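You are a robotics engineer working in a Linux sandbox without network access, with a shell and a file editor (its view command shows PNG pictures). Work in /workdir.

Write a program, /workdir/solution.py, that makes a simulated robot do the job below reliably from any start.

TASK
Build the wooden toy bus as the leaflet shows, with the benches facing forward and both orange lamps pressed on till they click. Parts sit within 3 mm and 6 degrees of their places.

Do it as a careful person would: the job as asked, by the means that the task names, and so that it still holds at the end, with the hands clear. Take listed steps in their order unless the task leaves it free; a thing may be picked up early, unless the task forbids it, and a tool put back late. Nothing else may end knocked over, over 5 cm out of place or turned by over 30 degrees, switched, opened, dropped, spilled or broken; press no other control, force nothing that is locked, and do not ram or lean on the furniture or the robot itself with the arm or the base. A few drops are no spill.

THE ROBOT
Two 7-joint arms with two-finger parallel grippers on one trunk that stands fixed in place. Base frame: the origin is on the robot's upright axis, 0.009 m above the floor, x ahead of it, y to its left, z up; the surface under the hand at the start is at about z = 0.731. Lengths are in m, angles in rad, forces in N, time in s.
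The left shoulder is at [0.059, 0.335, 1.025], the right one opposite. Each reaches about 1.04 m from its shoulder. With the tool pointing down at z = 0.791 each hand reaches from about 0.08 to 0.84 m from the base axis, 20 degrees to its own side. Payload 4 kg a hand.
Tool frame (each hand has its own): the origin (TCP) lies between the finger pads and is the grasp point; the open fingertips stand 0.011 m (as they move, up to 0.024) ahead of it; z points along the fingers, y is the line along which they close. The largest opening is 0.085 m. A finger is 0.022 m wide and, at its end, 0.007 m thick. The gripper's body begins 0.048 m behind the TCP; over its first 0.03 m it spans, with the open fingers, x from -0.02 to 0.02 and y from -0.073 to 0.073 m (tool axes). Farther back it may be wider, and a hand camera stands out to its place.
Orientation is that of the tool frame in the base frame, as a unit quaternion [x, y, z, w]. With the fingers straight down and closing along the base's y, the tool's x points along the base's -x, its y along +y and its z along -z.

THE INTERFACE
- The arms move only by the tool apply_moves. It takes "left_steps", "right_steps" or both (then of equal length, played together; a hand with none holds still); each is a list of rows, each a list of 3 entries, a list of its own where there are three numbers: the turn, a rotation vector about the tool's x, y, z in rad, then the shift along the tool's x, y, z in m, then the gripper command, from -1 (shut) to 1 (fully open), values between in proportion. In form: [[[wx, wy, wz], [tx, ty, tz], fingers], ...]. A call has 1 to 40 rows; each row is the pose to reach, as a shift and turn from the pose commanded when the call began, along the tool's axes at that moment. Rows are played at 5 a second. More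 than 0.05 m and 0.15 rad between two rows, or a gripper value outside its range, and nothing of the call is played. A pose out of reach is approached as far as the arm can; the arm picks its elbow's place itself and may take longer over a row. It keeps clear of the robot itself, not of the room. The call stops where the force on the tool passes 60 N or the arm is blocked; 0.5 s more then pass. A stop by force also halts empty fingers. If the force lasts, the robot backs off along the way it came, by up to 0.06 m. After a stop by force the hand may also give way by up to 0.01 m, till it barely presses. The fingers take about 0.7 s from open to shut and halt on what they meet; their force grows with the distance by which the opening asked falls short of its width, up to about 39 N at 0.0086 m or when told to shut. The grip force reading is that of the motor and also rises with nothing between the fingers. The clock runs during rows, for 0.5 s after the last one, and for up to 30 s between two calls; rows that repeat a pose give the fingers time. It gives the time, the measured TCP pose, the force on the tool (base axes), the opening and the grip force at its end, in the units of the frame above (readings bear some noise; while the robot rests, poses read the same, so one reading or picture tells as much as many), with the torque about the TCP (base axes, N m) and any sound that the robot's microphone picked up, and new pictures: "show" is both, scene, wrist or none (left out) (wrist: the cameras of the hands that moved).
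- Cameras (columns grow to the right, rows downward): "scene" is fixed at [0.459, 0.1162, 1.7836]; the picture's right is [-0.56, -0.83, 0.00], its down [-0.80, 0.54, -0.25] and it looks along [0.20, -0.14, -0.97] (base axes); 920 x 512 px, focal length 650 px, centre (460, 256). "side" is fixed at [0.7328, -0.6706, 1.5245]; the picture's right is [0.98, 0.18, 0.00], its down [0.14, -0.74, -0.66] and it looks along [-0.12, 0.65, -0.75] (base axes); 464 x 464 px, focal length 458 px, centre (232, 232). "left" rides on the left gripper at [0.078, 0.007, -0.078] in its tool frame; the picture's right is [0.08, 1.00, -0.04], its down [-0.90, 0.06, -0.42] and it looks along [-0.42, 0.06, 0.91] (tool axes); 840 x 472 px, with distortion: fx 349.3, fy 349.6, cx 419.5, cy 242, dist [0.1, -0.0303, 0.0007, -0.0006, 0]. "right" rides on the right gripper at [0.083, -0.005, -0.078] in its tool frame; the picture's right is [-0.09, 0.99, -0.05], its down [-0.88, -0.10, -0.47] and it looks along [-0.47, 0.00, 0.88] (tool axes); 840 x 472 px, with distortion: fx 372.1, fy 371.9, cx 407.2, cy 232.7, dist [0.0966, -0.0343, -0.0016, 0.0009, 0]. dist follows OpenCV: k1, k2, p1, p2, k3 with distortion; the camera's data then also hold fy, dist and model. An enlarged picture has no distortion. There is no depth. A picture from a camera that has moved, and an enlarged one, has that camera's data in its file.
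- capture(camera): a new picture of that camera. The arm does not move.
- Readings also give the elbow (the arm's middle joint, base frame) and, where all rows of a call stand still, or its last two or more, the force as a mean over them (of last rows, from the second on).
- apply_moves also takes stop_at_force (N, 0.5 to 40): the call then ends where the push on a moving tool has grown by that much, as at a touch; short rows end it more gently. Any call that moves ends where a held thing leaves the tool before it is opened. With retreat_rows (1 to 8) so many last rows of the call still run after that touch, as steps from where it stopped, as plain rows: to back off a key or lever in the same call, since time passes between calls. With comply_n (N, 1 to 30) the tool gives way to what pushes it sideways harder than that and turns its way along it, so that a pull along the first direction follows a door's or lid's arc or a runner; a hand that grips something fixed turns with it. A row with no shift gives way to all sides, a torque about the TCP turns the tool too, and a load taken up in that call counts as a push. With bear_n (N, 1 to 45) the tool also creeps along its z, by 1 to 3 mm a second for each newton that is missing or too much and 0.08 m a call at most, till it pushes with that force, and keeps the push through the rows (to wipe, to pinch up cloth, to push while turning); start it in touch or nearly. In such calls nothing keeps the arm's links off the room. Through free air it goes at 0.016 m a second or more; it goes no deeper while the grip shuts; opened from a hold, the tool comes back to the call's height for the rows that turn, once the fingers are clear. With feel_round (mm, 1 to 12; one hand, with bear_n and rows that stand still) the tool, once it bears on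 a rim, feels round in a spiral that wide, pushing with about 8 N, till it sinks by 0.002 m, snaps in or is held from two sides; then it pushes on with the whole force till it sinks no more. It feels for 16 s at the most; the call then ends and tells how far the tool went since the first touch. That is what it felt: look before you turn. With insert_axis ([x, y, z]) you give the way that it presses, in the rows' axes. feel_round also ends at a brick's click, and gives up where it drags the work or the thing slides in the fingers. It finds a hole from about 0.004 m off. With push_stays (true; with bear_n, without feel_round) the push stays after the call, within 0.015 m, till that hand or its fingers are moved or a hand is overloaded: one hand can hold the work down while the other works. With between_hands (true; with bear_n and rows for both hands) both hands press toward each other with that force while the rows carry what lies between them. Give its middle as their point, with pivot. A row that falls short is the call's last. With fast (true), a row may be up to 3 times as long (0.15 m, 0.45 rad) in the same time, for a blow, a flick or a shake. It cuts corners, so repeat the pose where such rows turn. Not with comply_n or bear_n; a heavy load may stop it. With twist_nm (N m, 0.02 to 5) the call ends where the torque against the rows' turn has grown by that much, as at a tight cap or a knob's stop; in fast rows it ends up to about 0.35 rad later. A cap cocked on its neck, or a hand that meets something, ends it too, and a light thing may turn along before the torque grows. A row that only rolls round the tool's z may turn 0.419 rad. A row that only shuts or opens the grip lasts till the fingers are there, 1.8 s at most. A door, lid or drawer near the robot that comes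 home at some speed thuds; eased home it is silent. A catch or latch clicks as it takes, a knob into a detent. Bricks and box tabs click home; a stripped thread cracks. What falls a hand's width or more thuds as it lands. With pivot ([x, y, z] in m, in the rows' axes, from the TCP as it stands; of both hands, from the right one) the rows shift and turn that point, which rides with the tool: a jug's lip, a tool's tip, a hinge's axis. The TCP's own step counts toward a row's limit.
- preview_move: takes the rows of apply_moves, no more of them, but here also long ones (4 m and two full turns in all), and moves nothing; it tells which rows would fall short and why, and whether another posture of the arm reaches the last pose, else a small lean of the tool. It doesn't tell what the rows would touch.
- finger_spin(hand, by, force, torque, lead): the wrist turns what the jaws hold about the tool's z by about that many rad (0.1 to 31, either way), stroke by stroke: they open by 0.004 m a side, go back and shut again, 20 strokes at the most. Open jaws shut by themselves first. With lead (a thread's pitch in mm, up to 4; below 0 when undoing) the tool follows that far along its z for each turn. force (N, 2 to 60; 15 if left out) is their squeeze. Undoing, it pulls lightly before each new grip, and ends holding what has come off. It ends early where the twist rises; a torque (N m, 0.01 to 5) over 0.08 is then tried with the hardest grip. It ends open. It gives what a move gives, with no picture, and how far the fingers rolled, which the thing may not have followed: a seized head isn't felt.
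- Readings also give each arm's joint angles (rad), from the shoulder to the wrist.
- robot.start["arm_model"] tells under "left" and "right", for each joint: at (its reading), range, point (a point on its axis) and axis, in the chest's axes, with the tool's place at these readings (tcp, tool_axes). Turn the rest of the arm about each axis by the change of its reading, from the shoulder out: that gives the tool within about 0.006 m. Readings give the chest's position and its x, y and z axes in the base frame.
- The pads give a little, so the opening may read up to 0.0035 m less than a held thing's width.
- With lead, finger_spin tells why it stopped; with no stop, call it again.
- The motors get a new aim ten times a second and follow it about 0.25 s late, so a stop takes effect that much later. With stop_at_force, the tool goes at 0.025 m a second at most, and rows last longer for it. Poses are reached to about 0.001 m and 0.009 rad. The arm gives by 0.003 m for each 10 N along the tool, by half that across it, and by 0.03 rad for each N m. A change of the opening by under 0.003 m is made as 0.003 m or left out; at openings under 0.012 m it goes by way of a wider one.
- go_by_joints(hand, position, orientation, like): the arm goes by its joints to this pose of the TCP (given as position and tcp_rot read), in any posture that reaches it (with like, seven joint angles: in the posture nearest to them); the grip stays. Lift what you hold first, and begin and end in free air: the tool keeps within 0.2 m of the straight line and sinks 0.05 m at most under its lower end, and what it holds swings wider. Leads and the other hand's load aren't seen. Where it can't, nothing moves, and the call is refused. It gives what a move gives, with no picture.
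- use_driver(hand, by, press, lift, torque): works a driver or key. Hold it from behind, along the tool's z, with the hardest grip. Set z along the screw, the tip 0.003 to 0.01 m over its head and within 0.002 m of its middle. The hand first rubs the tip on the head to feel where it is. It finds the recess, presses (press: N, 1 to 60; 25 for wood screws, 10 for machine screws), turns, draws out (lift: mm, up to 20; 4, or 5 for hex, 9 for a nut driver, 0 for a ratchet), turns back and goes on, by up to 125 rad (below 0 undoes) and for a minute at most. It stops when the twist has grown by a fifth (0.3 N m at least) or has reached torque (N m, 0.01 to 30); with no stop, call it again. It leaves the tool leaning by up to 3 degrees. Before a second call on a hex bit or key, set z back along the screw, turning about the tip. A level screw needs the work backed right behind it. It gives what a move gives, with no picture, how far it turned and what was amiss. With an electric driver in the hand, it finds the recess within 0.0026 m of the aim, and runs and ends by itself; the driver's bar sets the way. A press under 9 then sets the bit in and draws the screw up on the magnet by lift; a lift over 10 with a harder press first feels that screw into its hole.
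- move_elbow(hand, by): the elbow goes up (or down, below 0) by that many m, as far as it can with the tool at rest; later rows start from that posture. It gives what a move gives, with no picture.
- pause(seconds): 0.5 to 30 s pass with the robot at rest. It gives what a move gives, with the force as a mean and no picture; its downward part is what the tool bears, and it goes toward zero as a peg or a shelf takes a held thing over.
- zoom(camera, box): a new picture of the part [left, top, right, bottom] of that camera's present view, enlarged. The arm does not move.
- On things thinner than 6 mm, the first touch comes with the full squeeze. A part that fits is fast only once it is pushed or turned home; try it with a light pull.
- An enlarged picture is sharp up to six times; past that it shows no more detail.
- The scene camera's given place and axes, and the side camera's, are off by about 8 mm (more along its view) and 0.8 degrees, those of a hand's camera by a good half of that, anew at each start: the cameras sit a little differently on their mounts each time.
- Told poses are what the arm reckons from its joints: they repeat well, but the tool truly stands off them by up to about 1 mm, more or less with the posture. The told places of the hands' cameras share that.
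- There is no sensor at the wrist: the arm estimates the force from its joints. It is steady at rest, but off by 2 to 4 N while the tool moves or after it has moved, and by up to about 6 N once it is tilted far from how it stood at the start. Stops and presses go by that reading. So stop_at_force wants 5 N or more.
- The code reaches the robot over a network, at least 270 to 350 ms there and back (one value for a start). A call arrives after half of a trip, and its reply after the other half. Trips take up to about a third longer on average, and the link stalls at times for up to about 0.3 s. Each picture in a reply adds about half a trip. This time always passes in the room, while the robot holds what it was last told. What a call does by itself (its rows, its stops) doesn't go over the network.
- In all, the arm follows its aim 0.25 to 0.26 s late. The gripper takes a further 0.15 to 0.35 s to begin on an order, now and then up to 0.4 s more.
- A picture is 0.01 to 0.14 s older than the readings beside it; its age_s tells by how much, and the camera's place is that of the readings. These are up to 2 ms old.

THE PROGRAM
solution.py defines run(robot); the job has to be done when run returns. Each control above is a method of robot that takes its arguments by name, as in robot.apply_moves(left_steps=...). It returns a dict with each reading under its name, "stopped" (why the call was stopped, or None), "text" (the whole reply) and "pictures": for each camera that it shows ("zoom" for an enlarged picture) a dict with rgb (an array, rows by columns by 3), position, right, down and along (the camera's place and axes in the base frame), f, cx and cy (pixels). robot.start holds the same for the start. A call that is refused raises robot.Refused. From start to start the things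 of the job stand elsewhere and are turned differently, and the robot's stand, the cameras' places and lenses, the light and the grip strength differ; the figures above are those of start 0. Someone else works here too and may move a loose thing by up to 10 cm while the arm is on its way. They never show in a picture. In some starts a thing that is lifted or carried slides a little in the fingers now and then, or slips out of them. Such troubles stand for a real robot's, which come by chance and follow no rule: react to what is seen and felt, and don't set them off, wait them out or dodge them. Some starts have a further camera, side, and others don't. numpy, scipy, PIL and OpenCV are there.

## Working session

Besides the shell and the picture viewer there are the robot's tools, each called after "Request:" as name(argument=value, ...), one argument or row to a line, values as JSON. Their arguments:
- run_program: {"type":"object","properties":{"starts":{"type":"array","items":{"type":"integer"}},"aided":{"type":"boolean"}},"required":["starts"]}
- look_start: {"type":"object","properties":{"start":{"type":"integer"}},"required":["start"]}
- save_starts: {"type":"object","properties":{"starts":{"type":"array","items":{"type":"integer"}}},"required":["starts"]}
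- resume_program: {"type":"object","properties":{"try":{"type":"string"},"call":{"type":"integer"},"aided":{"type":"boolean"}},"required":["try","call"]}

Start 0 reads:
t: 0.0
left_position: [0.4954, 0.2227, 1.0622]
left_tcp_rot: [-0.001, 1.0, 0.0, 0.0]
left_ft_force: [0.0, 0.0, 0.0]
left_torque: [0.0, 0.0, 0.0]
left_grip_width: 0.0852
left_finger_force: 0.0
left_joint angles: [-0.23, 0.424, -0.73, 1.379, 0.281, 1.443, 2.649]
left_elbow: [0.2229, 0.3761, 1.41]
right_position: [0.4408, -0.1304, 1.0861]
right_tcp_rot: [-0.001, 1.0, 0.0, 0.0]
right_ft_force: [0.0, 0.0, 0.0]
right_torque: [0.0, 0.0, 0.0]
right_grip_width: 0.0852
right_finger_force: 0.0
right_joint angles: [0.138, 0.321, -0.489, 1.382, 0.15, 1.475, 2.522]
right_elbow: [0.1901, -0.318, 1.4249]
chest position: [-0.0002, 0.0002, 1.0247]
chest axes: [[1.0, 0.0005, 0.0], [-0.0005, 1.0, 0.0], [0.0, 0.0, 1.0]]
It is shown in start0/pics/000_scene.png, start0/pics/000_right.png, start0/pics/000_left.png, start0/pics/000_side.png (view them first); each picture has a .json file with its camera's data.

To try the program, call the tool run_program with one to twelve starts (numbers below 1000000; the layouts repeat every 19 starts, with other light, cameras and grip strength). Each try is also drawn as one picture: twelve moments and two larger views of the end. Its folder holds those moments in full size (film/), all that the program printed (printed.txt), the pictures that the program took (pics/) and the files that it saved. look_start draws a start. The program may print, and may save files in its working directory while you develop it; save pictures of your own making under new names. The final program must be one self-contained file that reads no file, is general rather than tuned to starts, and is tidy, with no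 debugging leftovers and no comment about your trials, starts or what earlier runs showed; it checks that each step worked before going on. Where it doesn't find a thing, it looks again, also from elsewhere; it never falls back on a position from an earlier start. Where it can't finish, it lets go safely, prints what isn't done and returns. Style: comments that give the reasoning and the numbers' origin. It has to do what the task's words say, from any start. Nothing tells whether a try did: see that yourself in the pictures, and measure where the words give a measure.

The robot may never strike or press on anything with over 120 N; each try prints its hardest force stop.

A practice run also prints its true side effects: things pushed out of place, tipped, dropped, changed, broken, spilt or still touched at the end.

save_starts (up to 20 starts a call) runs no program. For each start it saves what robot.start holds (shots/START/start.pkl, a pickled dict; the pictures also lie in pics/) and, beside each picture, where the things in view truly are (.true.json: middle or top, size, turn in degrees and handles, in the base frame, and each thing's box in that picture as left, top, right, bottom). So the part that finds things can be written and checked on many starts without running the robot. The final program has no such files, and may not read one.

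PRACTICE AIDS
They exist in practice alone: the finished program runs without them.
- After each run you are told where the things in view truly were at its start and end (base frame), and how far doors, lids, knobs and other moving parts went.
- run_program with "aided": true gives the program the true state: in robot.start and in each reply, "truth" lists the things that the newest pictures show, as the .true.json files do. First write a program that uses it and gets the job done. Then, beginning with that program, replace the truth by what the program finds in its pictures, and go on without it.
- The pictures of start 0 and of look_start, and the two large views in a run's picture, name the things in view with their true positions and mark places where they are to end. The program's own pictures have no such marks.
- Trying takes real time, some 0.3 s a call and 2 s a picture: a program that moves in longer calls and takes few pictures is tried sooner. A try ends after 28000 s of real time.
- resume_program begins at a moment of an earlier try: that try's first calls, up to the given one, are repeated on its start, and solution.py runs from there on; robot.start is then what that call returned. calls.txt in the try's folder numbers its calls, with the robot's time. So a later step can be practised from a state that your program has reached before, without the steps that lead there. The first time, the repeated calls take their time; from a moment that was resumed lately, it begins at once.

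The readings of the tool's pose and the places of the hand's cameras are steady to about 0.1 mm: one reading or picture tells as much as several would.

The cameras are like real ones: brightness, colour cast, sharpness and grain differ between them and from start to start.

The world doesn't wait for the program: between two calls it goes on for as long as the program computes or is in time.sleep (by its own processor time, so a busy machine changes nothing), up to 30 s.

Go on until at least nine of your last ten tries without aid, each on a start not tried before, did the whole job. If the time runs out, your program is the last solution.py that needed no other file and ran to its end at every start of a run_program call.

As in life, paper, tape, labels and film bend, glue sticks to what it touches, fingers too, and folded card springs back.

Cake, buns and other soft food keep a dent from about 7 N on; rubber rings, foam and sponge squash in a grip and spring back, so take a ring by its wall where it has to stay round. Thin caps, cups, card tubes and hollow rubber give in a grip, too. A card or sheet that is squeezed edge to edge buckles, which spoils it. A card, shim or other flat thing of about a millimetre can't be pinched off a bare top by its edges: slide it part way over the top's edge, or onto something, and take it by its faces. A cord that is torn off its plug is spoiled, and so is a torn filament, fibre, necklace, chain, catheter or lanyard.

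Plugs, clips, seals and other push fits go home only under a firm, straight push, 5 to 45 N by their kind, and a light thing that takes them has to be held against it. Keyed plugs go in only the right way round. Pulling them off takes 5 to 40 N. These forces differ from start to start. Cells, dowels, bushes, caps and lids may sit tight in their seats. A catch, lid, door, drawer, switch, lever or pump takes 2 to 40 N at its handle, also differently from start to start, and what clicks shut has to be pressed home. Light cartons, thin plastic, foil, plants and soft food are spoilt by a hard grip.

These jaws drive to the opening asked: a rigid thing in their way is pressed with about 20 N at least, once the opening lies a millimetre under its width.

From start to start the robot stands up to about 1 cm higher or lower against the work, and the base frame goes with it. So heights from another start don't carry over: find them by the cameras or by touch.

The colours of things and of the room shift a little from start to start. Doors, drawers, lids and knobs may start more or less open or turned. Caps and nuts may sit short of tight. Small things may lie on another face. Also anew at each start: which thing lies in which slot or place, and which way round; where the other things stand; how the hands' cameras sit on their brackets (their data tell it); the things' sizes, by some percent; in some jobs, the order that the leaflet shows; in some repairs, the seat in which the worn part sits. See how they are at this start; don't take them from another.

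```bash
cd /workdir && ls -laR . | head -50 && cat start0/pics/*.json && nproc && free -g && python3 -c "import cv2, scipy, numpy; print(cv2.__version__, scipy.__version__, numpy.__version__)"; pip list 2>/dev/null
```

```text
.:
total 16
drwxr-xr-x  4 agent agent 4096 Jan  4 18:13 .
drwxr-xr-x 22 root  root  4096 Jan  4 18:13 ..
drwxr-xr-x  2 agent agent 4096 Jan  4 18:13 pics
drwxr-xr-x  3 agent agent 4096 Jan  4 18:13 start0

./pics:
total 8
drwxr-xr-x 2 agent agent 4096 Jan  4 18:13 .
drwxr-xr-x 4 agent agent 4096 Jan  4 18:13 ..

./start0:
total 12
drwxr-xr-x 3 agent agent 4096 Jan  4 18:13 .
drwxr-xr-x 4 agent agent 4096 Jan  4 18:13 ..
drwxr-xr-x 2 agent agent 4096 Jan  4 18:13 pics

./start0/pics:
total 2316
drwxr-xr-x 2 agent agent   4096 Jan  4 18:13 .
drwxr-xr-x 3 agent agent   4096 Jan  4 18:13 ..
-rw-r--r-- 1 agent agent    272 Jan  1  1970 000_left.json
-rw-r--r-- 1 agent agent 544802 Jan  1  1970 000_left.png
-rw-r--r-- 1 agent agent    276 Jan  1  1970 000_right.json
-rw-r--r-- 1 agent agent 607078 Jan  1  1970 000_right.png
-rw-r--r-- 1 agent agent    198 Jan  1  1970 000_scene.json
-rw-r--r-- 1 agent agent 800995 Jan  1  1970 000_scene.png
-rw-r--r-- 1 agent agent    196 Jan  1  1970 000_side.json
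-rw-r--r-- 1 agent agent 382114 Jan  1  1970 000_side.png
{"position": [0.419, 0.2295, 1.1393], "right": [-0.0797, 0.9962, 0.036], "down": [0.9047, 0.0571, 0.4221], "along": [0.4185, 0.0662, -0.9058], "f": 349.3, "cx": 419.5, "cy": 242.0, "fy": 349.6, "dist": [0.1, -0.0303, 0.0007, -0.0006, 0], "model": "radial", "age_s": 0.014}{"position": [0.3585, -0.1371, 1.1652], "right": [0.0874, 0.9951, 0.047], "down": [0.8786, -0.0991, 0.4671], "along": [0.4695, 0.0004, -0.883], "f": 372.1, "cx": 407.2, "cy": 232.7, "fy": 371.9, "dist": [0.0966, -0.0343, -0.0016, 0.0009, 0], "model": "radial", "age_s": 0.043}{"position": [0.459, 0.1162, 1.7836], "right": [-0.5576, -0.8301, 0.0], "down": [-0.8047, 0.5405, -0.2456], "along": [0.2039, -0.1369, -0.9694], "f": 649.6, "cx": 460.0, "cy": 256.0, "age_s": 0.095}{"position": [0.7328, -0.6706, 1.5245], "right": [0.9834, 0.1814, 0.0], "down": [0.1359, -0.7367, -0.6625], "along": [-0.1202, 0.6515, -0.7491], "f": 458.4, "cx": 232.0, "cy": 232.0, "age_s": 0.1}2
               total        used        free      shared  buff/cache   available
Mem:               3           0           3           0           0           3
Swap:              0           0           0
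4.12.0 1.16.1 2.3.5
```

View /workdir/start0/pics/000_scene.png

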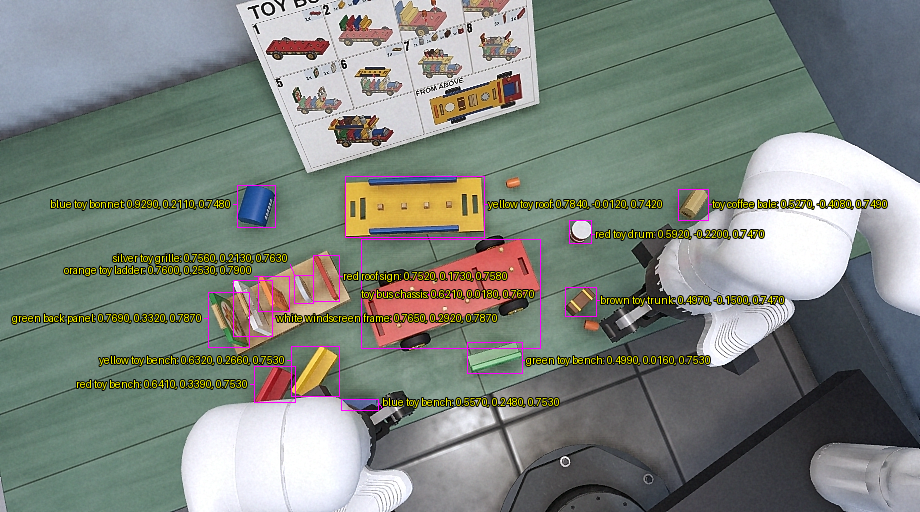

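View /workdir/start0/pics/000_right.png

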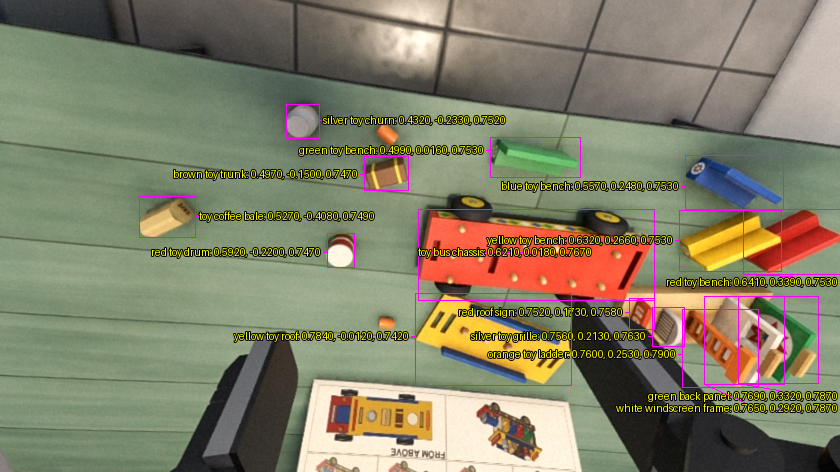

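View /workdir/start0/pics/000_left.png

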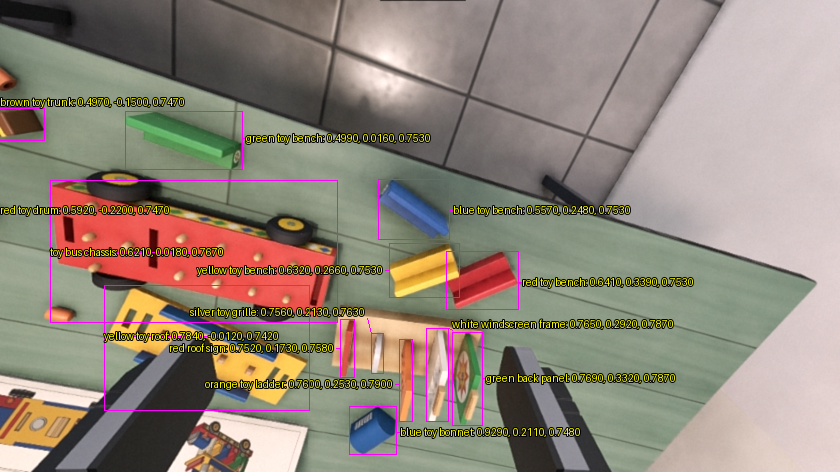

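View /workdir/start0/pics/000_side.png

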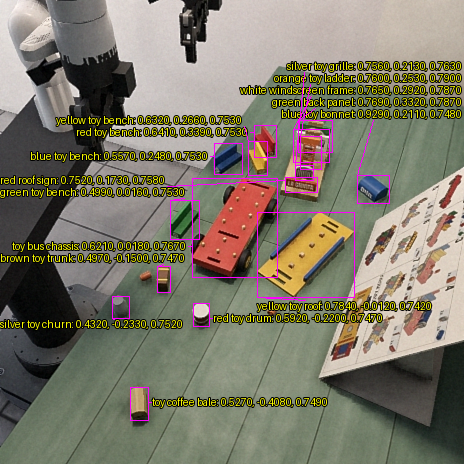

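Request:
save_starts(
  starts=[0,1,2,3,4,5,6,7,8,9,10,11,12,13,14,15,16,17,18,19],
)

```text
shots/0: start.pkl, pics/000_scene.true.json, pics/000_right.true.json, pics/000_left.true.json, pics/000_side.true.json
shots/1: start.pkl, pics/000_scene.true.json, pics/000_right.true.json, pics/000_left.true.json, pics/000_side.true.json
shots/2: start.pkl, pics/000_scene.true.json, pics/000_right.true.json, pics/000_left.true.json, pics/000_side.true.json
shots/3: start.pkl, pics/000_scene.true.json, pics/000_right.true.json, pics/000_left.true.json, pics/000_side.true.json
shots/4: start.pkl, pics/000_scene.true.json, pics/000_right.true.json, pics/000_left.true.json, pics/000_side.true.json
shots/5: start.pkl, pics/000_scene.true.json, pics/000_right.true.json, pics/000_left.true.json, pics/000_side.true.json
shots/6: start.pkl, pics/000_scene.true.json, pics/000_right.true.json, pics/000_left.true.json, pics/000_side.true.json
shots/7: start.pkl, pics/000_scene.true.json, pics/000_right.true.json, pics/000_left.true.json, pics/000_side.true.json
shots/8: start.pkl, pics/000_scene.true.json, pics/000_right.true.json, pics/000_left.true.json, pics/000_side.true.json
shots/9: start.pkl, pics/000_scene.true.json, pics/000_right.true.json, pics/000_left.true.json, pics/000_side.true.json
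shots/10: start.pkl, pics/000_scene.true.json, pics/000_right.true.json, pics/000_left.true.json, pics/000_side.true.json
shots/11: start.pkl, pics/000_scene.true.json, pics/000_right.true.json, pics/000_left.true.json, pics/000_side.true.json
shots/12: start.pkl, pics/000_scene.true.json, pics/000_right.true.json, pics/000_left.true.json, pics/000_side.true.json
shots/13: start.pkl, pics/000_scene.true.json, pics/000_right.true.json, pics/000_left.true.json, pics/000_side.true.json
shots/14: start.pkl, pics/000_scene.true.json, pics/000_right.true.json, pics/000_left.true.json, pics/000_side.true.json
shots/15: start.pkl, pics/000_scene.true.json, pics/000_right.true.json, pics/000_left.true.json, pics/000_side.true.json
shots/16: start.pkl, pics/000_scene.true.json, pics/000_right.true.json, pics/000_left.true.json, pics/000_side.true.json
shots/17: start.pkl, pics/000_scene.true.json, pics/000_right.true.json, pics/000_left.true.json, pics/000_side.true.json
shots/18: start.pkl, pics/000_scene.true.json, pics/000_right.true.json, pics/000_left.true.json, pics/000_side.true.json
shots/19: start.pkl, pics/000_scene.true.json, pics/000_right.true.json, pics/000_left.true.json, pics/000_side.true.json
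```

```bash
cd /workdir && ls shots/0 shots/0/pics; cat shots/0/pics/000_scene.true.json; echo; cat shots/0/pics/000_right.true.json; python3 -c "
import pickle
s=pickle.load(open('shots/0/start.pkl','rb'))
for k,v in s.items():
    if k=='pictures':
        for c,p in v.items(): print(c,{a:(b if a!='rgb' else b.shape) for a,b in p.items()})
    else: print(k,repr(v))
"
```

```text
shots/0:
pics
start.pkl

shots/0/pics:
000_left.json
000_left.png
000_left.true.json
000_right.json
000_right.png
000_right.true.json
000_scene.json
000_scene.png
000_scene.true.json
000_side.json
000_side.png
000_side.true.json
{"time_s": 0.0, "things": [{"name": "toy bus chassis", "centre": [0.621, 0.018, 0.767], "size": [0.271, 0.089, 0.03], "yaw": -103.0, "tilt": 0, "foot_top_z": [0.752, 0.782], "box": [361, 239, 540, 348]}, {"name": "green toy bench", "centre": [0.499, 0.016, 0.753], "size": [0.027, 0.082, 0.044], "yaw": -17.0, "tilt": 0, "foot_top_z": [0.731, 0.775], "box": [467, 342, 522, 373]}, {"name": "red toy bench", "centre": [0.641, 0.339, 0.753], "size": [0.027, 0.082, 0.044], "yaw": -149.0, "tilt": 0, "foot_top_z": [0.731, 0.775], "box": [254, 366, 295, 402]}, {"name": "blue toy bench", "centre": [0.557, 0.248, 0.753], "size": [0.027, 0.082, 0.044], "yaw": -33.0, "tilt": 0, "foot_top_z": [0.731, 0.775], "box": [341, 399, 378, 410]}, {"name": "yellow toy bench", "centre": [0.632, 0.266, 0.753], "size": [0.027, 0.082, 0.044], "yaw": -155.0, "tilt": 0, "foot_top_z": [0.731, 0.775], "box": [291, 346, 339, 396]}, {"name": "blue toy bonnet", "centre": [0.929, 0.211, 0.748], "size": [0.059, 0.044, 0.034], "yaw": 135.0, "tilt": 0, "foot_top_z": [0.731, 0.765], "box": [237, 185, 275, 227]}, {"name": "green back panel", "centre": [0.769, 0.332, 0.787], "size": [0.082, 0.008, 0.1], "yaw":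 174.0, "tilt": 0, "foot_top_z": [0.738, 0.837], "box": [208, 292, 249, 347]}, {"name": "white windscreen frame", "centre": [0.765, 0.292, 0.787], "size": [0.082, 0.008, 0.1], "yaw": 174.0, "tilt": 0, "foot_top_z": [0.738, 0.837], "box": [233, 280, 272, 336]}, {"name": "orange toy ladder", "centre": [0.76, 0.253, 0.79], "size": [0.047, 0.008, 0.107], "yaw": 174.0, "tilt": 0, "foot_top_z": [0.737, 0.844], "box": [258, 276, 289, 311]}, {"name": "silver toy grille", "centre": [0.756, 0.213, 0.763], "size": [0.044, 0.008, 0.05], "yaw": 174.0, "tilt": 0, "foot_top_z": [0.738, 0.788], "box": [294, 275, 313, 303]}, {"name": "red roof sign", "centre": [0.752, 0.173, 0.758], "size": [0.076, 0.008, 0.032], "yaw": 174.0, "tilt": 0, "foot_top_z": [0.742, 0.775], "box": [313, 255, 339, 301]}, {"name": "yellow toy roof", "centre": [0.784, -0.012, 0.742], "size": [0.233, 0.095, 0.023], "yaw": 59.0, "tilt": 0, "foot_top_z": [0.731, 0.754], "box": [345, 176, 484, 237]}, {"name": "red toy drum", "centre": [0.592, -0.22, 0.747], "size": [0.03, 0.03, 0.032], "yaw": -81.0, "tilt": 0, "foot_top_z": [0.731, 0.763], "box": [569, 220, 591, 243]}, {"name": "brown toy trunk", "centre": [0.497, -0.15, 0.747], "size": [0.021, 0.046, 0.032], "yaw": -171.0, "tilt": 0, "foot_top_z": [0.731, 0.763], "box": [565, 287, 596, 316]}, {"name": "toy coffee bale", "centre": [0.527, -0.408, 0.749], "size": [0.027, 0.042, 0.037], "yaw": 21.0, "tilt": 0, "foot_top_z": [0.731, 0.768], "box": [678, 189, 708, 220]}, {"name": "silver toy churn", "centre": [0.432, -0.233, 0.752], "size": [0.028, 0.028, 0.043], "yaw": -2.0, "tilt": 0, "foot_top_z": [0.731, 0.774]}]}
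{"time_s": 0.0, "things": [{"name": "toy bus chassis", "centre": [0.621, 0.018, 0.767], "size": [0.271, 0.089, 0.03], "yaw": -103.0, "tilt": 0, "foot_top_z": [0.752, 0.782], "box": [418, 209, 654, 300]}, {"name": "green toy bench", "centre": [0.499, 0.016, 0.753], "size": [0.027, 0.082, 0.044], "yaw": -17.0, "tilt": 0, "foot_top_z": [0.731, 0.775], "box": [490, 137, 580, 177]}, {"name": "red toy bench", "centre": [0.641, 0.339, 0.753], "size": [0.027, 0.082, 0.044], "yaw": -149.0, "tilt": 0, "foot_top_z": [0.731, 0.775], "box": [743, 209, 842, 274]}, {"name": "blue toy bench", "centre": [0.557, 0.248, 0.753], "size": [0.027, 0.082, 0.044], "yaw": -33.0, "tilt": 0, "foot_top_z": [0.731, 0.775], "box": [685, 155, 783, 209]}, {"name": "yellow toy bench", "centre": [0.632, 0.266, 0.753], "size": [0.027, 0.082, 0.044], "yaw": -155.0, "tilt": 0, "foot_top_z": [0.731, 0.775], "box": [679, 210, 781, 271]}, {"name": "blue toy bonnet", "centre": [0.929, 0.211, 0.748], "size": [0.059, 0.044, 0.034], "yaw": 135.0, "tilt": 0, "foot_top_z": [0.731, 0.765]}, {"name": "green back panel", "centre": [0.769, 0.332, 0.787], "size": [0.082, 0.008, 0.1], "yaw": 174.0, "tilt": 0, "foot_top_z": [0.738, 0.837], "box": [738, 296, 818, 383]}, {"name": "white windscreen frame", "centre": [0.765, 0.292, 0.787], "size": [0.082, 0.008, 0.1], "yaw": 174.0, "tilt": 0, "foot_top_z": [0.738, 0.837], "box": [704, 296, 784, 384]}, {"name": "orange toy ladder", "centre": [0.76, 0.253, 0.79], "size": [0.047, 0.008, 0.107], "yaw": 174.0, "tilt": 0, "foot_top_z": [0.737, 0.844], "box": [682, 309, 758, 387]}, {"name": "silver toy grille", "centre": [0.756, 0.213, 0.763], "size": [0.044, 0.008, 0.05], "yaw": 174.0, "tilt": 0, "foot_top_z": [0.738, 0.788], "box": [652, 307, 684, 346]}, {"name": "red roof sign", "centre":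 [0.752, 0.173, 0.758], "size": [0.076, 0.008, 0.032], "yaw": 174.0, "tilt": 0, "foot_top_z": [0.742, 0.775], "box": [629, 298, 654, 329]}, {"name": "yellow toy roof", "centre": [0.784, -0.012, 0.742], "size": [0.233, 0.095, 0.023], "yaw": 59.0, "tilt": 0, "foot_top_z": [0.731, 0.754], "box": [415, 293, 571, 385]}, {"name": "red toy drum", "centre": [0.592, -0.22, 0.747], "size": [0.03, 0.03, 0.032], "yaw": -81.0, "tilt": 0, "foot_top_z": [0.731, 0.763], "box": [327, 233, 354, 267]}, {"name": "brown toy trunk", "centre": [0.497, -0.15, 0.747], "size": [0.021, 0.046, 0.032], "yaw": -171.0, "tilt": 0, "foot_top_z": [0.731, 0.763], "box": [364, 156, 408, 190]}, {"name": "toy coffee bale", "centre": [0.527, -0.408, 0.749], "size": [0.027, 0.042, 0.037], "yaw": 21.0, "tilt": 0, "foot_top_z": [0.731, 0.768], "box": [139, 196, 195, 237]}, {"name": "silver toy churn", "centre": [0.432, -0.233, 0.752], "size": [0.028, 0.028, 0.043], "yaw": -2.0, "tilt": 0, "foot_top_z": [0.731, 0.774], "box": [286, 104, 319, 138]}]}stopped None
text 't: 0.0\nleft_position: [0.4954, 0.2227, 1.0622]\nleft_tcp_rot: [-0.001, 1.0, 0.0, 0.0]\nleft_ft_force: [0.0, 0.0, 0.0]\nleft_torque: [0.0, 0.0, 0.0]\nleft_grip_width: 0.0852\nleft_finger_force: 0.0\nleft_joint angles: [-0.23, 0.424, -0.73, 1.379, 0.281, 1.443, 2.649]\nleft_elbow: [0.2229, 0.3761, 1.41]\nright_position: [0.4408, -0.1304, 1.0861]\nright_tcp_rot: [-0.001, 1.0, 0.0, 0.0]\nright_ft_force: [0.0, 0.0, 0.0]\nright_torque: [0.0, 0.0, 0.0]\nright_grip_width: 0.0852\nright_finger_force: 0.0\nright_joint angles: [0.138, 0.321, -0.489, 1.382, 0.15, 1.475, 2.522]\nright_elbow: [0.1901, -0.318, 1.4249]\nchest position: [-0.0002, 0.0002, 1.0247]\nchest axes: [[1.0, 0.0005, 0.0], [-0.0005, 1.0, 0.0], [0.0, 0.0, 1.0]]'
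t 0.0
left_position [0.4954, 0.2227, 1.0622]
left_tcp_rot [-0.001, 1.0, 0.0, 0.0]
left_ft_force [0.0, 0.0, 0.0]
left_torque [0.0, 0.0, 0.0]
left_grip_width 0.0852
left_finger_force 0.0
left_joint angles [-0.23, 0.424, -0.73, 1.379, 0.281, 1.443, 2.649]
left_elbow [0.2229, 0.3761, 1.41]
right_position [0.4408, -0.1304, 1.0861]
right_tcp_rot [-0.001, 1.0, 0.0, 0.0]
right_ft_force [0.0, 0.0, 0.0]
right_torque [0.0, 0.0, 0.0]
right_grip_width 0.0852
right_finger_force 0.0
right_joint angles [0.138, 0.321, -0.489, 1.382, 0.15, 1.475, 2.522]
right_elbow [0.1901, -0.318, 1.4249]
chest position [-0.0002, 0.0002, 1.0247]
chest axes [[1.0, 0.0005, 0.0], [-0.0005, 1.0, 0.0], [0.0, 0.0, 1.0]]
scene {'position': array([0.459 , 0.1162, 1.7836]), 'right': array([-0.5576, -0.8301,  0.    ]), 'down': array([-0.8047,  0.5405, -0.2456]), 'along': array([ 0.2039, -0.1369, -0.9694]), 'f': 649.6, 'cx': 460.0, 'cy': 256.0, 'age_s': 0.095, 'rgb': (512, 920, 3)}
right {'position': array([ 0.3585, -0.1371,  1.1652]), 'right': array([0.0874, 0.9951, 0.047 ]), 'down': array([ 0.8786, -0.0991,  0.4671]), 'along': array([ 4.695e-01,  4.000e-04, -8.830e-01]), 'f': 372.1, 'cx': 407.2, 'cy': 232.7, 'fy': 371.9, 'dist': array([ 0.0966, -0.0343, -0.0016,  0.0009,  0.    ]), 'model': 'radial', 'age_s': 0.043, 'rgb': (472, 840, 3)}
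left {'position': array([0.419 , 0.2295, 1.1393]), 'right': array([-0.0797,  0.9962,  0.036 ]), 'down': array([0.9047, 0.0571, 0.4221]), 'along': array([ 0.4185,  0.0662, -0.9058]), 'f': 349.3, 'cx': 419.5, 'cy': 242.0, 'fy': 349.6, 'dist': array([ 0.1   , -0.0303,  0.0007, -0.0006,  0.    ]), 'model': 'radial', 'age_s': 0.014, 'rgb': (472, 840, 3)}
side {'position': array([ 0.7328, -0.6706,  1.5245]), 'right': array([0.9834, 0.1814, 0.    ]), 'down': array([ 0.1359, -0.7367, -0.6625]), 'along': array([-0.1202,  0.6515, -0.7491]), 'f': 458.4, 'cx': 232.0, 'cy': 232.0, 'age_s': 0.1, 'rgb': (464, 464, 3)}
arm_model {'left': {'at': [-0.22986, 0.42429, -0.73025, 1.37933, 0.28047, 1.44251, 2.64889], 'range': [[-3.05433, 3.05433], [-2.19911, 2.19911], [-3.05433, 3.05433], [0.03491, 2.53073], [-3.05433, 3.05433], [-2.04204, 2.04204], [-3.05433, 3.05433]], 'point': [[0.06, 0.33, -0.1284], [0.0588, 0.3352, 0.0], [0.1416, 0.3612, 0.1917], [0.2233, 0.3754, 0.3852], [0.4029, 0.2724, 0.3604], [0.4954, 0.2226, 0.3468], [0.4954, 0.2225, 0.1794]], 'axis': [[0.0, 0.0, -1.0], [-0.2279, 0.9737, 0.0], [0.4008, 0.0938, 0.9113], [0.4222, 0.8639, -0.2746], [0.8745, -0.4679, -0.1276], [0.4718, 0.8817, 0.0], [0.0003, -0.0001, -1.0]], 'slides': [False, False, False, False, False, False, False], 'tcp': [0.4954, 0.2225, 0.0373], 'tool_axes': [[-1.0, -0.0014, -0.0003], [-0.0014, 1.0, -0.0001], [0.0003, -0.0001, -1.0]]}, 'right': {'at': [0.13823, 0.32166, -0.48887, 1.38213, 0.1494, 1.47428, 2.52235], 'range': [[-3.05433, 3.05433], [-2.19911, 2.19911], [-3.05433, 3.05433], [0.03491, 2.53073], [-3.05433, 3.05433], [-2.04204, 2.04204], [-3.05433, 3.05433]], 'point': [[0.06, -0.33, -0.1284], [0.0607, -0.3353, 0.0], [0.1275, -0.3325, 0.1996], [0.1898, -0.3181, 0.4001], [0.355, -0.1924, 0.381], [0.4407, -0.1309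, 0.3708], [0.4406, -0.1307, 0.2033]], 'axis': [[0.0, 0.0, 1.0], [-0.1378, 0.9905, 0.0], [-0.3132, -0.0436, -0.9487], [-0.563, 0.813, 0.1485], [-0.81, -0.5785, 0.0963], [-0.5812, 0.8138, 0.0004], [0.0001, -0.0004, 1.0]], 'slides': [False, False, False, False, False, False, False], 'tcp': [0.4406, -0.1307, 0.0613], 'tool_axes': [[-1.0, -0.0009, 0.0001], [-0.0009, 1.0, 0.0004], [-0.0001, 0.0004, -1.0]]}}
```

```bash
cd /workdir && python3 -c "
from PIL import Image
for g in range(5):
    im=Image.new('RGB',(1840,1024))
    for i in range(4):
        im.paste(Image.open(f'shots/{g*4+i}/pics/000_scene.png'),((i%2)*920,(i//2)*512))
    im.save(f'pics/sc{g}.png')
"; python3 -m pip list 2>/dev/null; python3 --version; which gcc g++ cc
```

```text
Python 3.13.15which: no gcc in (/usr/local/sbin:/usr/local/bin:/usr/sbin:/usr/bin:/sbin:/bin)
which: no g++ in (/usr/local/sbin:/usr/local/bin:/usr/sbin:/usr/bin:/sbin:/bin)
which: no cc in (/usr/local/sbin:/usr/local/bin:/usr/sbin:/usr/bin:/sbin:/bin)
```

View /workdir/pics/sc0.png

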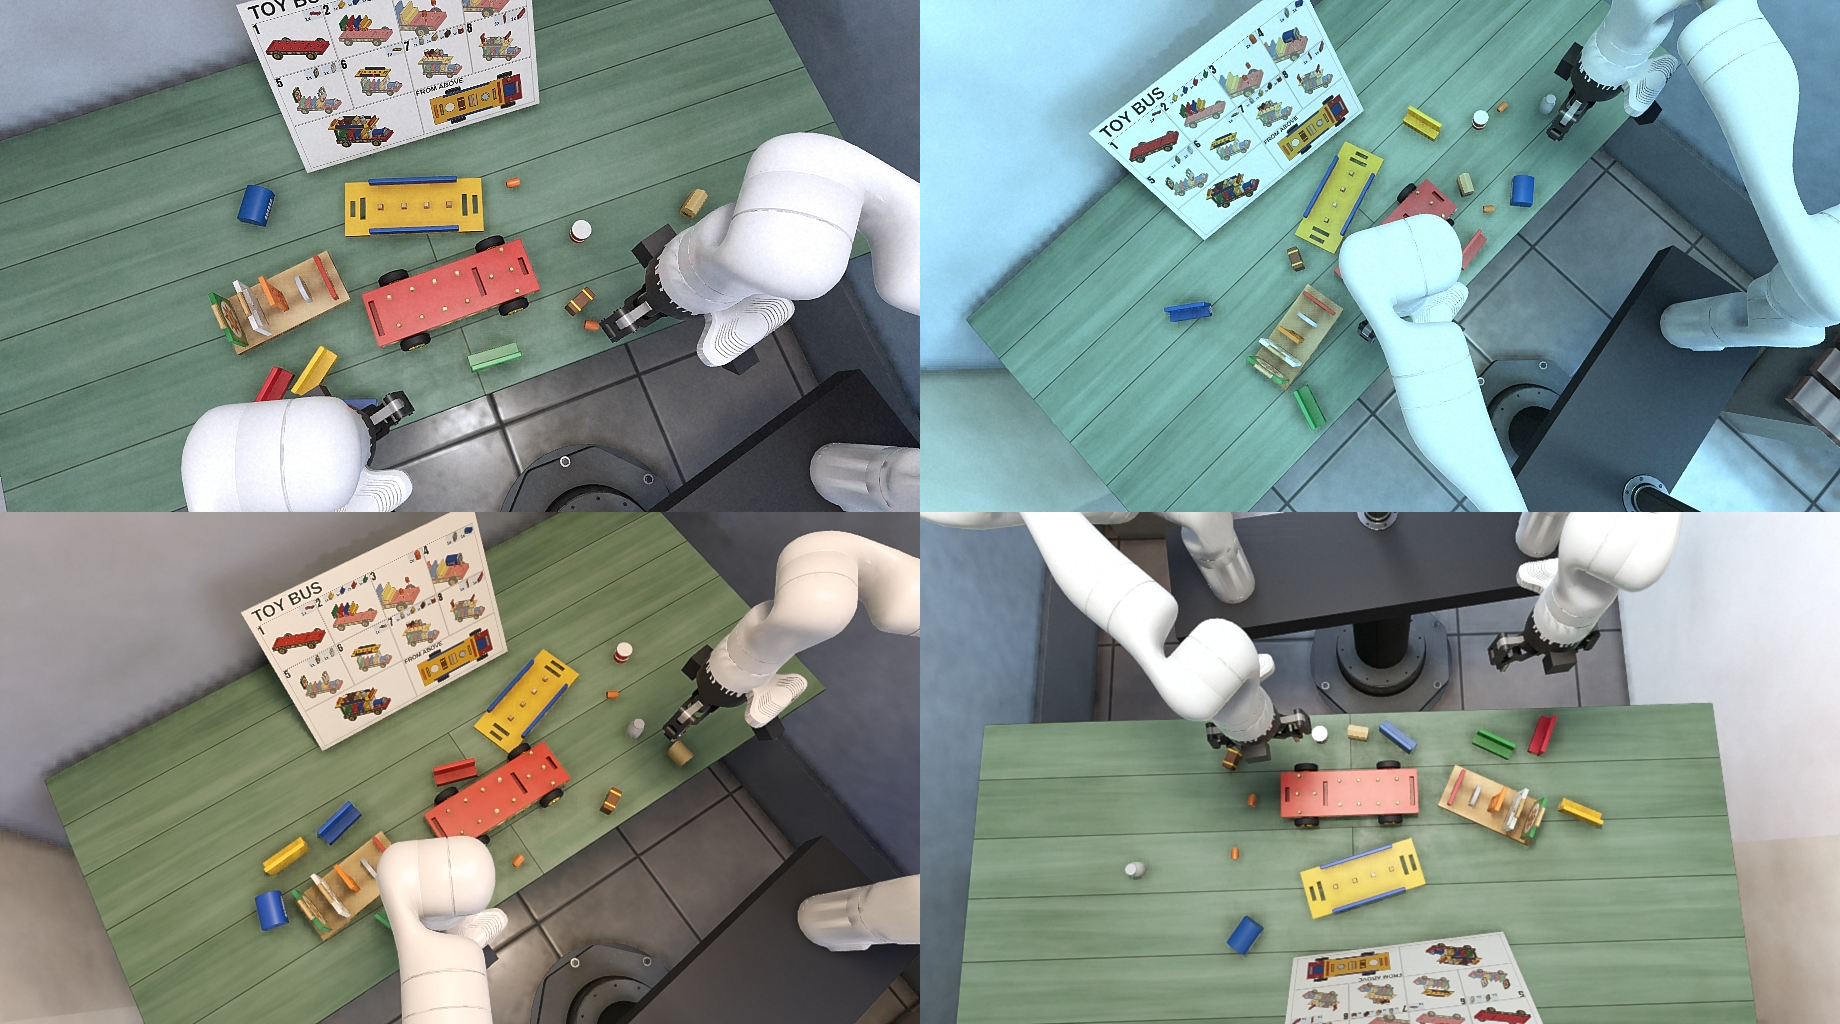

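View /workdir/pics/sc1.png

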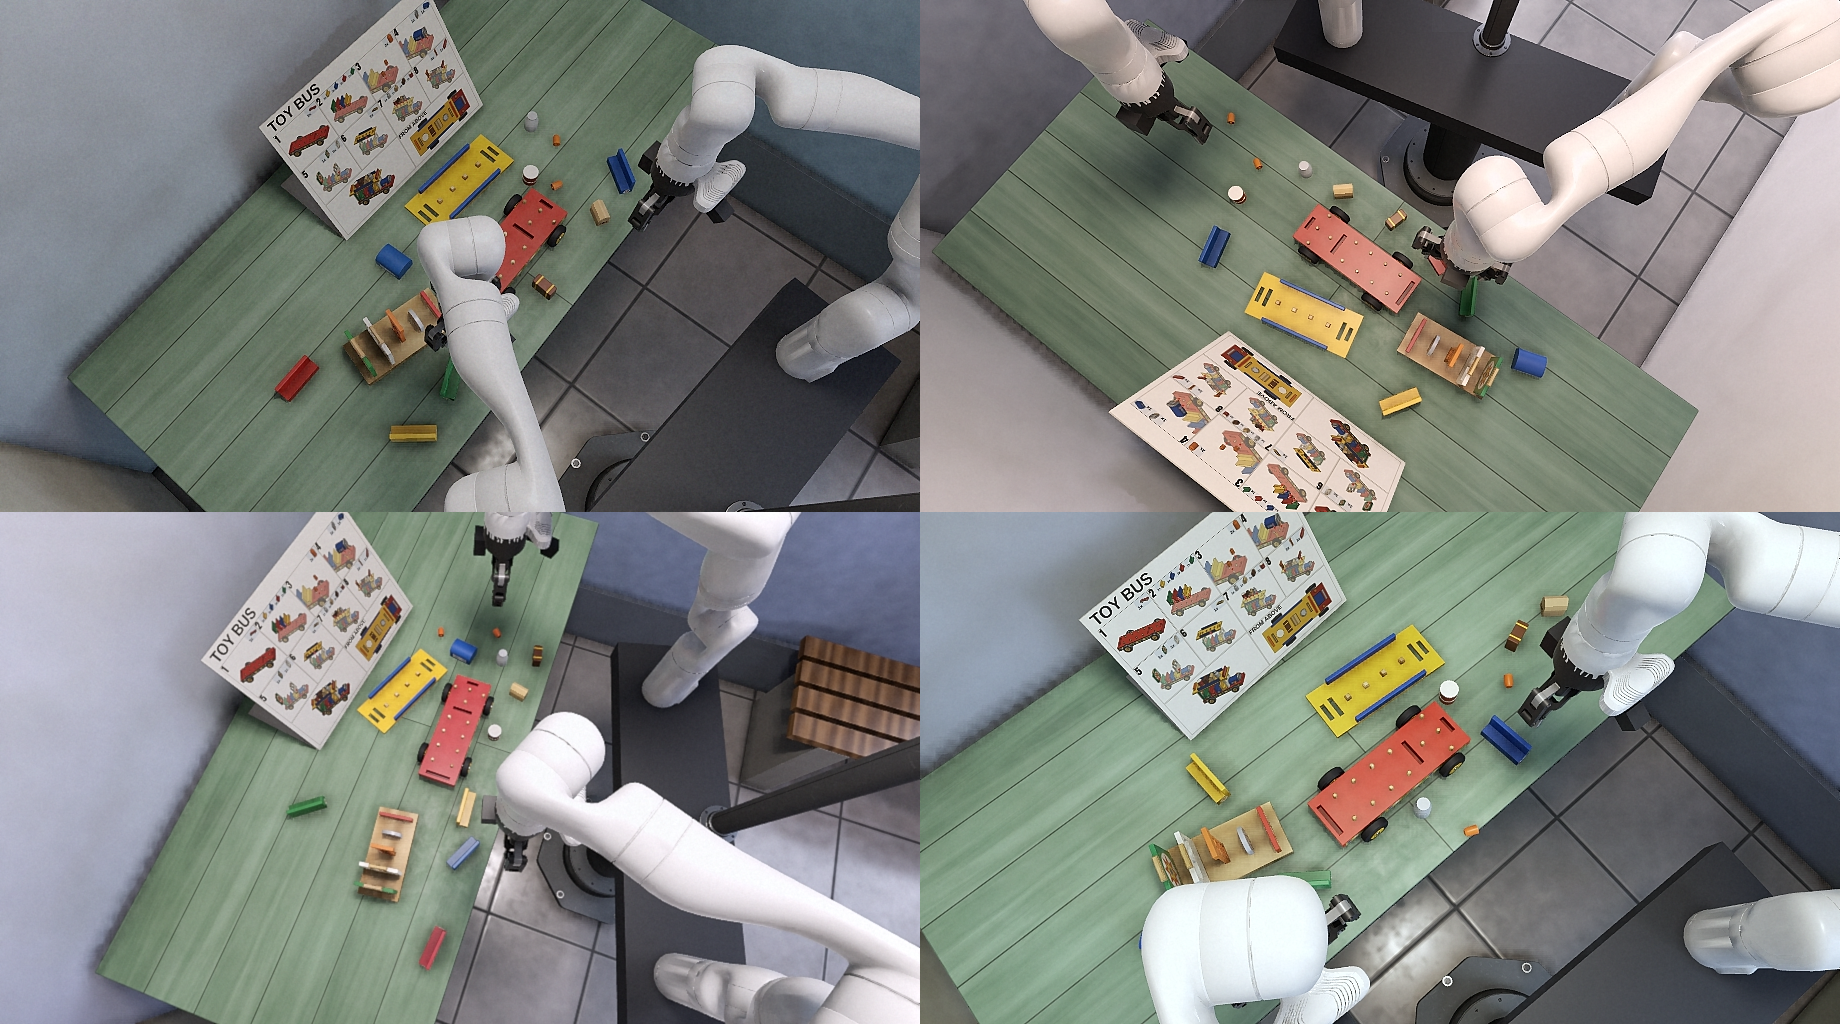

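```bash
cd /workdir && cat > tr.py <<'E'
import json,glob,sys
def truth(s):
    d={}
    for f in glob.glob(f'/workdir/shots/{s}/pics/*.true.json'):
        for t in json.load(open(f))['things']: d[t['name']]=t
    return d
if __name__=='__main__':
    T={s:truth(s) for s in range(20)}
    names=sorted({n for d in T.values() for n in d})
    for n in names:
        print(n)
        for s in range(20):
            t=T[s].get(n)
            if t and (n in ('toy bus chassis','yellow toy roof','green back panel') or s<3): print('  ',s,t['centre'],t['size'],t['yaw'],t['tilt'],t['foot_top_z'],{k:v for k,v in t.items() if k not in('name','centre','size','yaw','tilt','foot_top_z','box')})
E
python3 tr.py
```

```text
blue toy bench
   0 [0.557, 0.248, 0.753] [0.027, 0.082, 0.044] -33.0 0 [0.731, 0.775] {}
   1 [0.883, 0.259, 0.767] [0.027, 0.082, 0.044] 136.0 0 [0.745, 0.788] {}
   2 [0.774, 0.262, 0.756] [0.028, 0.085, 0.045] -172.0 0 [0.734, 0.779] {}
blue toy bonnet
   0 [0.929, 0.211, 0.748] [0.059, 0.044, 0.034] 135.0 0 [0.731, 0.765] {}
   1 [0.483, -0.364, 0.762] [0.059, 0.044, 0.034] -60.0 0 [0.745, 0.779] {}
   2 [0.72, 0.456, 0.751] [0.061, 0.045, 0.035] 161.0 0 [0.734, 0.769] {}
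brown toy trunk
   0 [0.497, -0.15, 0.747] [0.021, 0.046, 0.032] -171.0 0 [0.731, 0.763] {}
   1 [0.776, 0.041, 0.761] [0.021, 0.046, 0.032] -123.0 0 [0.745, 0.777] {}
   2 [0.475, -0.181, 0.75] [0.022, 0.047, 0.033] 22.0 0 [0.734, 0.767] {}
green back panel
   0 [0.769, 0.332, 0.787] [0.082, 0.008, 0.1] 174.0 0 [0.738, 0.837] {}
   1 [0.672, 0.244, 0.801] [0.082, 0.008, 0.1] -178.0 0 [0.751, 0.851] {}
   2 [0.661, 0.392, 0.792] [0.085, 0.008, 0.103] -179.0 0 [0.74, 0.844] {}
   3 [0.656, 0.184, 0.79] [0.079, 0.007, 0.097] 147.0 0 [0.741, 0.838] {}
   4 [0.665, 0.285, 0.805] [0.086, 0.008, 0.105] 171.0 0 [0.752, 0.857] {}
   5 [0.668, 0.255, 0.796] [0.081, 0.008, 0.099] 173.0 0 [0.747, 0.846] {}
   6 [0.694, 0.205, 0.797] [0.08, 0.007, 0.098] 173.0 0 [0.748, 0.846] {}
   7 [0.668, 0.312, 0.809] [0.086, 0.008, 0.105] 170.0 0 [0.756, 0.861] {}
   8 [0.646, 0.427, 0.793] [0.085, 0.008, 0.104] 171.0 0 [0.741, 0.845] {}
   9 [0.482, 0.641, 0.803] [0.081, 0.008, 0.099] -164.0 0 [0.753, 0.853] {}
   10 [0.638, 0.444, 0.79] [0.081, 0.008, 0.099] 170.0 0 [0.741, 0.84] {}
   11 [0.578, 0.444, 0.791] [0.079, 0.007, 0.097] -162.0 0 [0.743, 0.84] {}
   12 [0.66, 0.22, 0.795] [0.083, 0.008, 0.102] 168.0 0 [0.744, 0.846] {}
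   13 [0.542, 0.522, 0.791] [0.084, 0.008, 0.102] -179.0 0 [0.74, 0.842] {}
   14 [0.523, 0.481, 0.791] [0.082, 0.008, 0.1] -152.0 0 [0.741, 0.841] {}
   15 [0.711, 0.262, 0.806] [0.084, 0.008, 0.103] -174.0 0 [0.754, 0.857] {}
   16 [0.71, 0.249, 0.789] [0.08, 0.007, 0.098] 157.0 0 [0.74, 0.838] {}
   17 [0.653, 0.421, 0.797] [0.081, 0.008, 0.099] -179.0 0 [0.747, 0.846] {}
   18 [0.778, 0.266, 0.799] [0.08, 0.007, 0.097] 163.0 0 [0.751, 0.848] {}
   19 [0.769, 0.332, 0.787] [0.082, 0.008, 0.1] 174.0 0 [0.738, 0.837] {}
green toy bench
   0 [0.499, 0.016, 0.753] [0.027, 0.082, 0.044] -17.0 0 [0.731, 0.775] {}
   1 [0.568, 0.255, 0.767] [0.027, 0.082, 0.044] -114.0 0 [0.745, 0.788] {}
   2 [0.551, 0.29, 0.756] [0.028, 0.085, 0.045] -75.0 0 [0.734, 0.779] {}
orange toy ladder
   0 [0.76, 0.253, 0.79] [0.047, 0.008, 0.107] 174.0 0 [0.737, 0.844] {}
   1 [0.675, 0.164, 0.804] [0.048, 0.008, 0.108] -178.0 0 [0.75, 0.858] {}
   2 [0.663, 0.31, 0.795] [0.049, 0.008, 0.111] -179.0 0 [0.74, 0.851] {}
red roof sign
   0 [0.752, 0.173, 0.758] [0.076, 0.008, 0.032] 174.0 0 [0.742, 0.775] {}
   1 [0.678, 0.084, 0.772] [0.076, 0.008, 0.032] 2.0 0 [0.756, 0.788] {}
   2 [0.665, 0.227, 0.762] [0.079, 0.008, 0.033] -179.0 0 [0.745, 0.779] {}
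red toy bench
   0 [0.641, 0.339, 0.753] [0.027, 0.082, 0.044] -149.0 0 [0.731, 0.775] {}
   1 [0.496, -0.193, 0.767] [0.027, 0.082, 0.044] 179.0 0 [0.745, 0.788] {}
   2 [0.714, 0.022, 0.756] [0.028, 0.085, 0.045] 156.0 0 [0.734, 0.779] {}
red toy drum
   0 [0.592, -0.22, 0.747] [0.03, 0.03, 0.032] -81.0 0 [0.731, 0.763] {}
   1 [0.648, -0.441, 0.761] [0.03, 0.03, 0.032] -11.0 0 [0.745, 0.777] {}
   2 [0.701, -0.435, 0.75] [0.031, 0.031, 0.033] -149.0 0 [0.734, 0.767] {}
silver toy churn
   0 [0.432, -0.233, 0.752] [0.028, 0.028, 0.043] -2.0 0 [0.731, 0.774] {}
   1 [0.551, -0.559, 0.766] [0.029, 0.029, 0.043] 116.0 0 [0.745, 0.787] {}
   2 [0.556, -0.329, 0.756] [0.029, 0.029, 0.044] 88.0 0 [0.734, 0.778] {}
silver toy grille
   0 [0.756, 0.213, 0.763] [0.044, 0.008, 0.05] 174.0 0 [0.738, 0.788] {}
   1 [0.676, 0.124, 0.776] [0.044, 0.008, 0.05] -178.0 0 [0.751, 0.802] {}
   2 [0.664, 0.268, 0.767] [0.045, 0.008, 0.052] -179.0 0 [0.74, 0.793] {}
toy bus chassis
   0 [0.621, 0.018, 0.767] [0.271, 0.089, 0.03] -103.0 0 [0.752, 0.782] {}
   1 [0.633, -0.116, 0.781] [0.272, 0.09, 0.03] -98.0 0 [0.766, 0.796] {}
   2 [0.619, -0.008, 0.771] [0.281, 0.092, 0.031] -97.0 0 [0.755, 0.787] {}
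   3 [0.549, -0.153, 0.77] [0.264, 0.087, 0.03] -97.0 0 [0.755, 0.784] {}
   4 [0.618, -0.077, 0.783] [0.286, 0.094, 0.032] -84.0 0 [0.767, 0.799] {}
   5 [0.551, -0.078, 0.776] [0.27, 0.089, 0.03] -103.0 0 [0.761, 0.791] {}
   6 [0.562, -0.171, 0.777] [0.267, 0.088, 0.03] -105.0 0 [0.762, 0.792] {}
   7 [0.596, -0.074, 0.787] [0.285, 0.094, 0.032] -87.0 0 [0.771, 0.803] {}
   8 [0.569, 0.003, 0.772] [0.283, 0.093, 0.032] -90.0 0 [0.756, 0.788] {}
   9 [0.52, 0.214, 0.783] [0.271, 0.089, 0.03] -77.0 0 [0.767, 0.798] {}
   10 [0.557, 0.037, 0.77] [0.269, 0.088, 0.03] -85.0 0 [0.755, 0.785] {}
   11 [0.593, 0.059, 0.771] [0.264, 0.087, 0.03] -80.0 0 [0.757, 0.786] {}
   12 [0.579, -0.167, 0.774] [0.277, 0.091, 0.031] -104.0 0 [0.758, 0.789] {}
   13 [0.589, 0.085, 0.77] [0.278, 0.091, 0.031] -81.0 0 [0.755, 0.786] {}
   14 [0.594, 0.127, 0.771] [0.272, 0.089, 0.03] -83.0 0 [0.756, 0.786] {}
   15 [0.569, -0.092, 0.785] [0.28, 0.092, 0.031] -89.0 0 [0.769, 0.8] {}
   16 [0.543, -0.121, 0.769] [0.266, 0.087, 0.03] -104.0 0 [0.754, 0.784] {}
   17 [0.581, 0.058, 0.776] [0.27, 0.089, 0.03] -96.0 0 [0.761, 0.792] {}
   18 [0.59, -0.034, 0.779] [0.265, 0.087, 0.03] -101.0 0 [0.764, 0.794] {}
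   19 [0.621, 0.018, 0.767] [0.271, 0.089, 0.03] -103.0 0 [0.752, 0.782] {}
toy coffee bale
   0 [0.527, -0.408, 0.749] [0.027, 0.042, 0.037] 21.0 0 [0.731, 0.768] {}
   1 [0.587, -0.302, 0.763] [0.027, 0.042, 0.037] -128.0 0 [0.745, 0.782] {}
   2 [0.459, -0.362, 0.753] [0.028, 0.043, 0.038] -91.0 0 [0.734, 0.772] {}
white windscreen frame
   0 [0.765, 0.292, 0.787] [0.082, 0.008, 0.1] 174.0 0 [0.738, 0.837] {}
   1 [0.674, 0.204, 0.801] [0.082, 0.008, 0.1] -178.0 0 [0.751, 0.851] {}
   2 [0.662, 0.351, 0.792] [0.085, 0.008, 0.103] -179.0 0 [0.74, 0.844] {}
yellow toy bench
   0 [0.632, 0.266, 0.753] [0.027, 0.082, 0.044] -155.0 0 [0.731, 0.775] {}
   1 [0.743, -0.357, 0.767] [0.027, 0.082, 0.044] 94.0 0 [0.745, 0.788] {}
   2 [0.789, 0.379, 0.756] [0.028, 0.085, 0.045] -2.0 0 [0.734, 0.779] {}
yellow toy roof
   0 [0.784, -0.012, 0.742] [0.233, 0.095, 0.023] 59.0 0 [0.731, 0.754] {}
   1 [0.789, -0.123, 0.756] [0.234, 0.095, 0.023] -80.0 0 [0.745, 0.767] {}
   2 [0.749, -0.203, 0.745] [0.242, 0.098, 0.024] 101.0 0 [0.734, 0.757] {}
   3 [0.713, -0.153, 0.746] [0.227, 0.092, 0.022] -82.0 0 [0.735, 0.757] {}
   4 [0.81, -0.127, 0.757] [0.246, 0.1, 0.024] -88.0 0 [0.745, 0.769] {}
   5 [0.7, -0.134, 0.751] [0.232, 0.095, 0.023] 89.0 0 [0.74, 0.763] {}
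   6 [0.703, -0.275, 0.753] [0.229, 0.093, 0.022] -127.0 0 [0.742, 0.764] {}
   7 [0.759, -0.166, 0.761] [0.246, 0.1, 0.024] -90.0 0 [0.749, 0.773] {}
   8 [0.709, -0.023, 0.746] [0.243, 0.099, 0.024] -84.0 0 [0.734, 0.758] {}
   9 [0.683, 0.263, 0.758] [0.233, 0.095, 0.023] -69.0 0 [0.747, 0.769] {}
   10 [0.73, 0.09, 0.746] [0.232, 0.094, 0.023] -98.0 0 [0.734, 0.757] {}
   11 [0.746, 0.044, 0.747] [0.227, 0.092, 0.022] -83.0 0 [0.736, 0.759] {}
   12 [0.736, -0.19, 0.749] [0.238, 0.097, 0.023] -96.0 0 [0.737, 0.76] {}
   13 [0.729, 0.135, 0.745] [0.239, 0.097, 0.023] -75.0 0 [0.733, 0.757] {}
   14 [0.736, 0.147, 0.746] [0.234, 0.095, 0.023] -78.0 0 [0.735, 0.757] {}
   15 [0.726, -0.144, 0.759] [0.24, 0.098, 0.023] -70.0 0 [0.747, 0.771] {}
   16 [0.751, -0.023, 0.745] [0.229, 0.093, 0.022] -105.0 0 [0.734, 0.756] {}
   17 [0.726, 0.064, 0.752] [0.232, 0.094, 0.023] -91.0 0 [0.741, 0.763] {}
   18 [0.715, -0.113, 0.755] [0.228, 0.093, 0.022] 83.0 0 [0.744, 0.766] {}
   19 [0.784, -0.012, 0.742] [0.233, 0.095, 0.023] 59.0 0 [0.731, 0.754] {}
```

```bash
cd /workdir && cat > solution.py <<'E'
import numpy as np, time
def run(robot):
    print(dir(robot))
    t=time.time()
    for box in [[340,0,660,240],[230,0,400,130],[330,0,500,130],[250,100,420,240],[350,80,520,200]]:
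        r=robot.zoom(camera='scene',box=box)
        print(r['text'], {k:(v if k!='rgb' else v.shape) for k,v in r['pictures']['zoom'].items()}, time.time()-t)
    print(r.keys())
    print(r.get('truth'))
E
```

```text
(no output)
```

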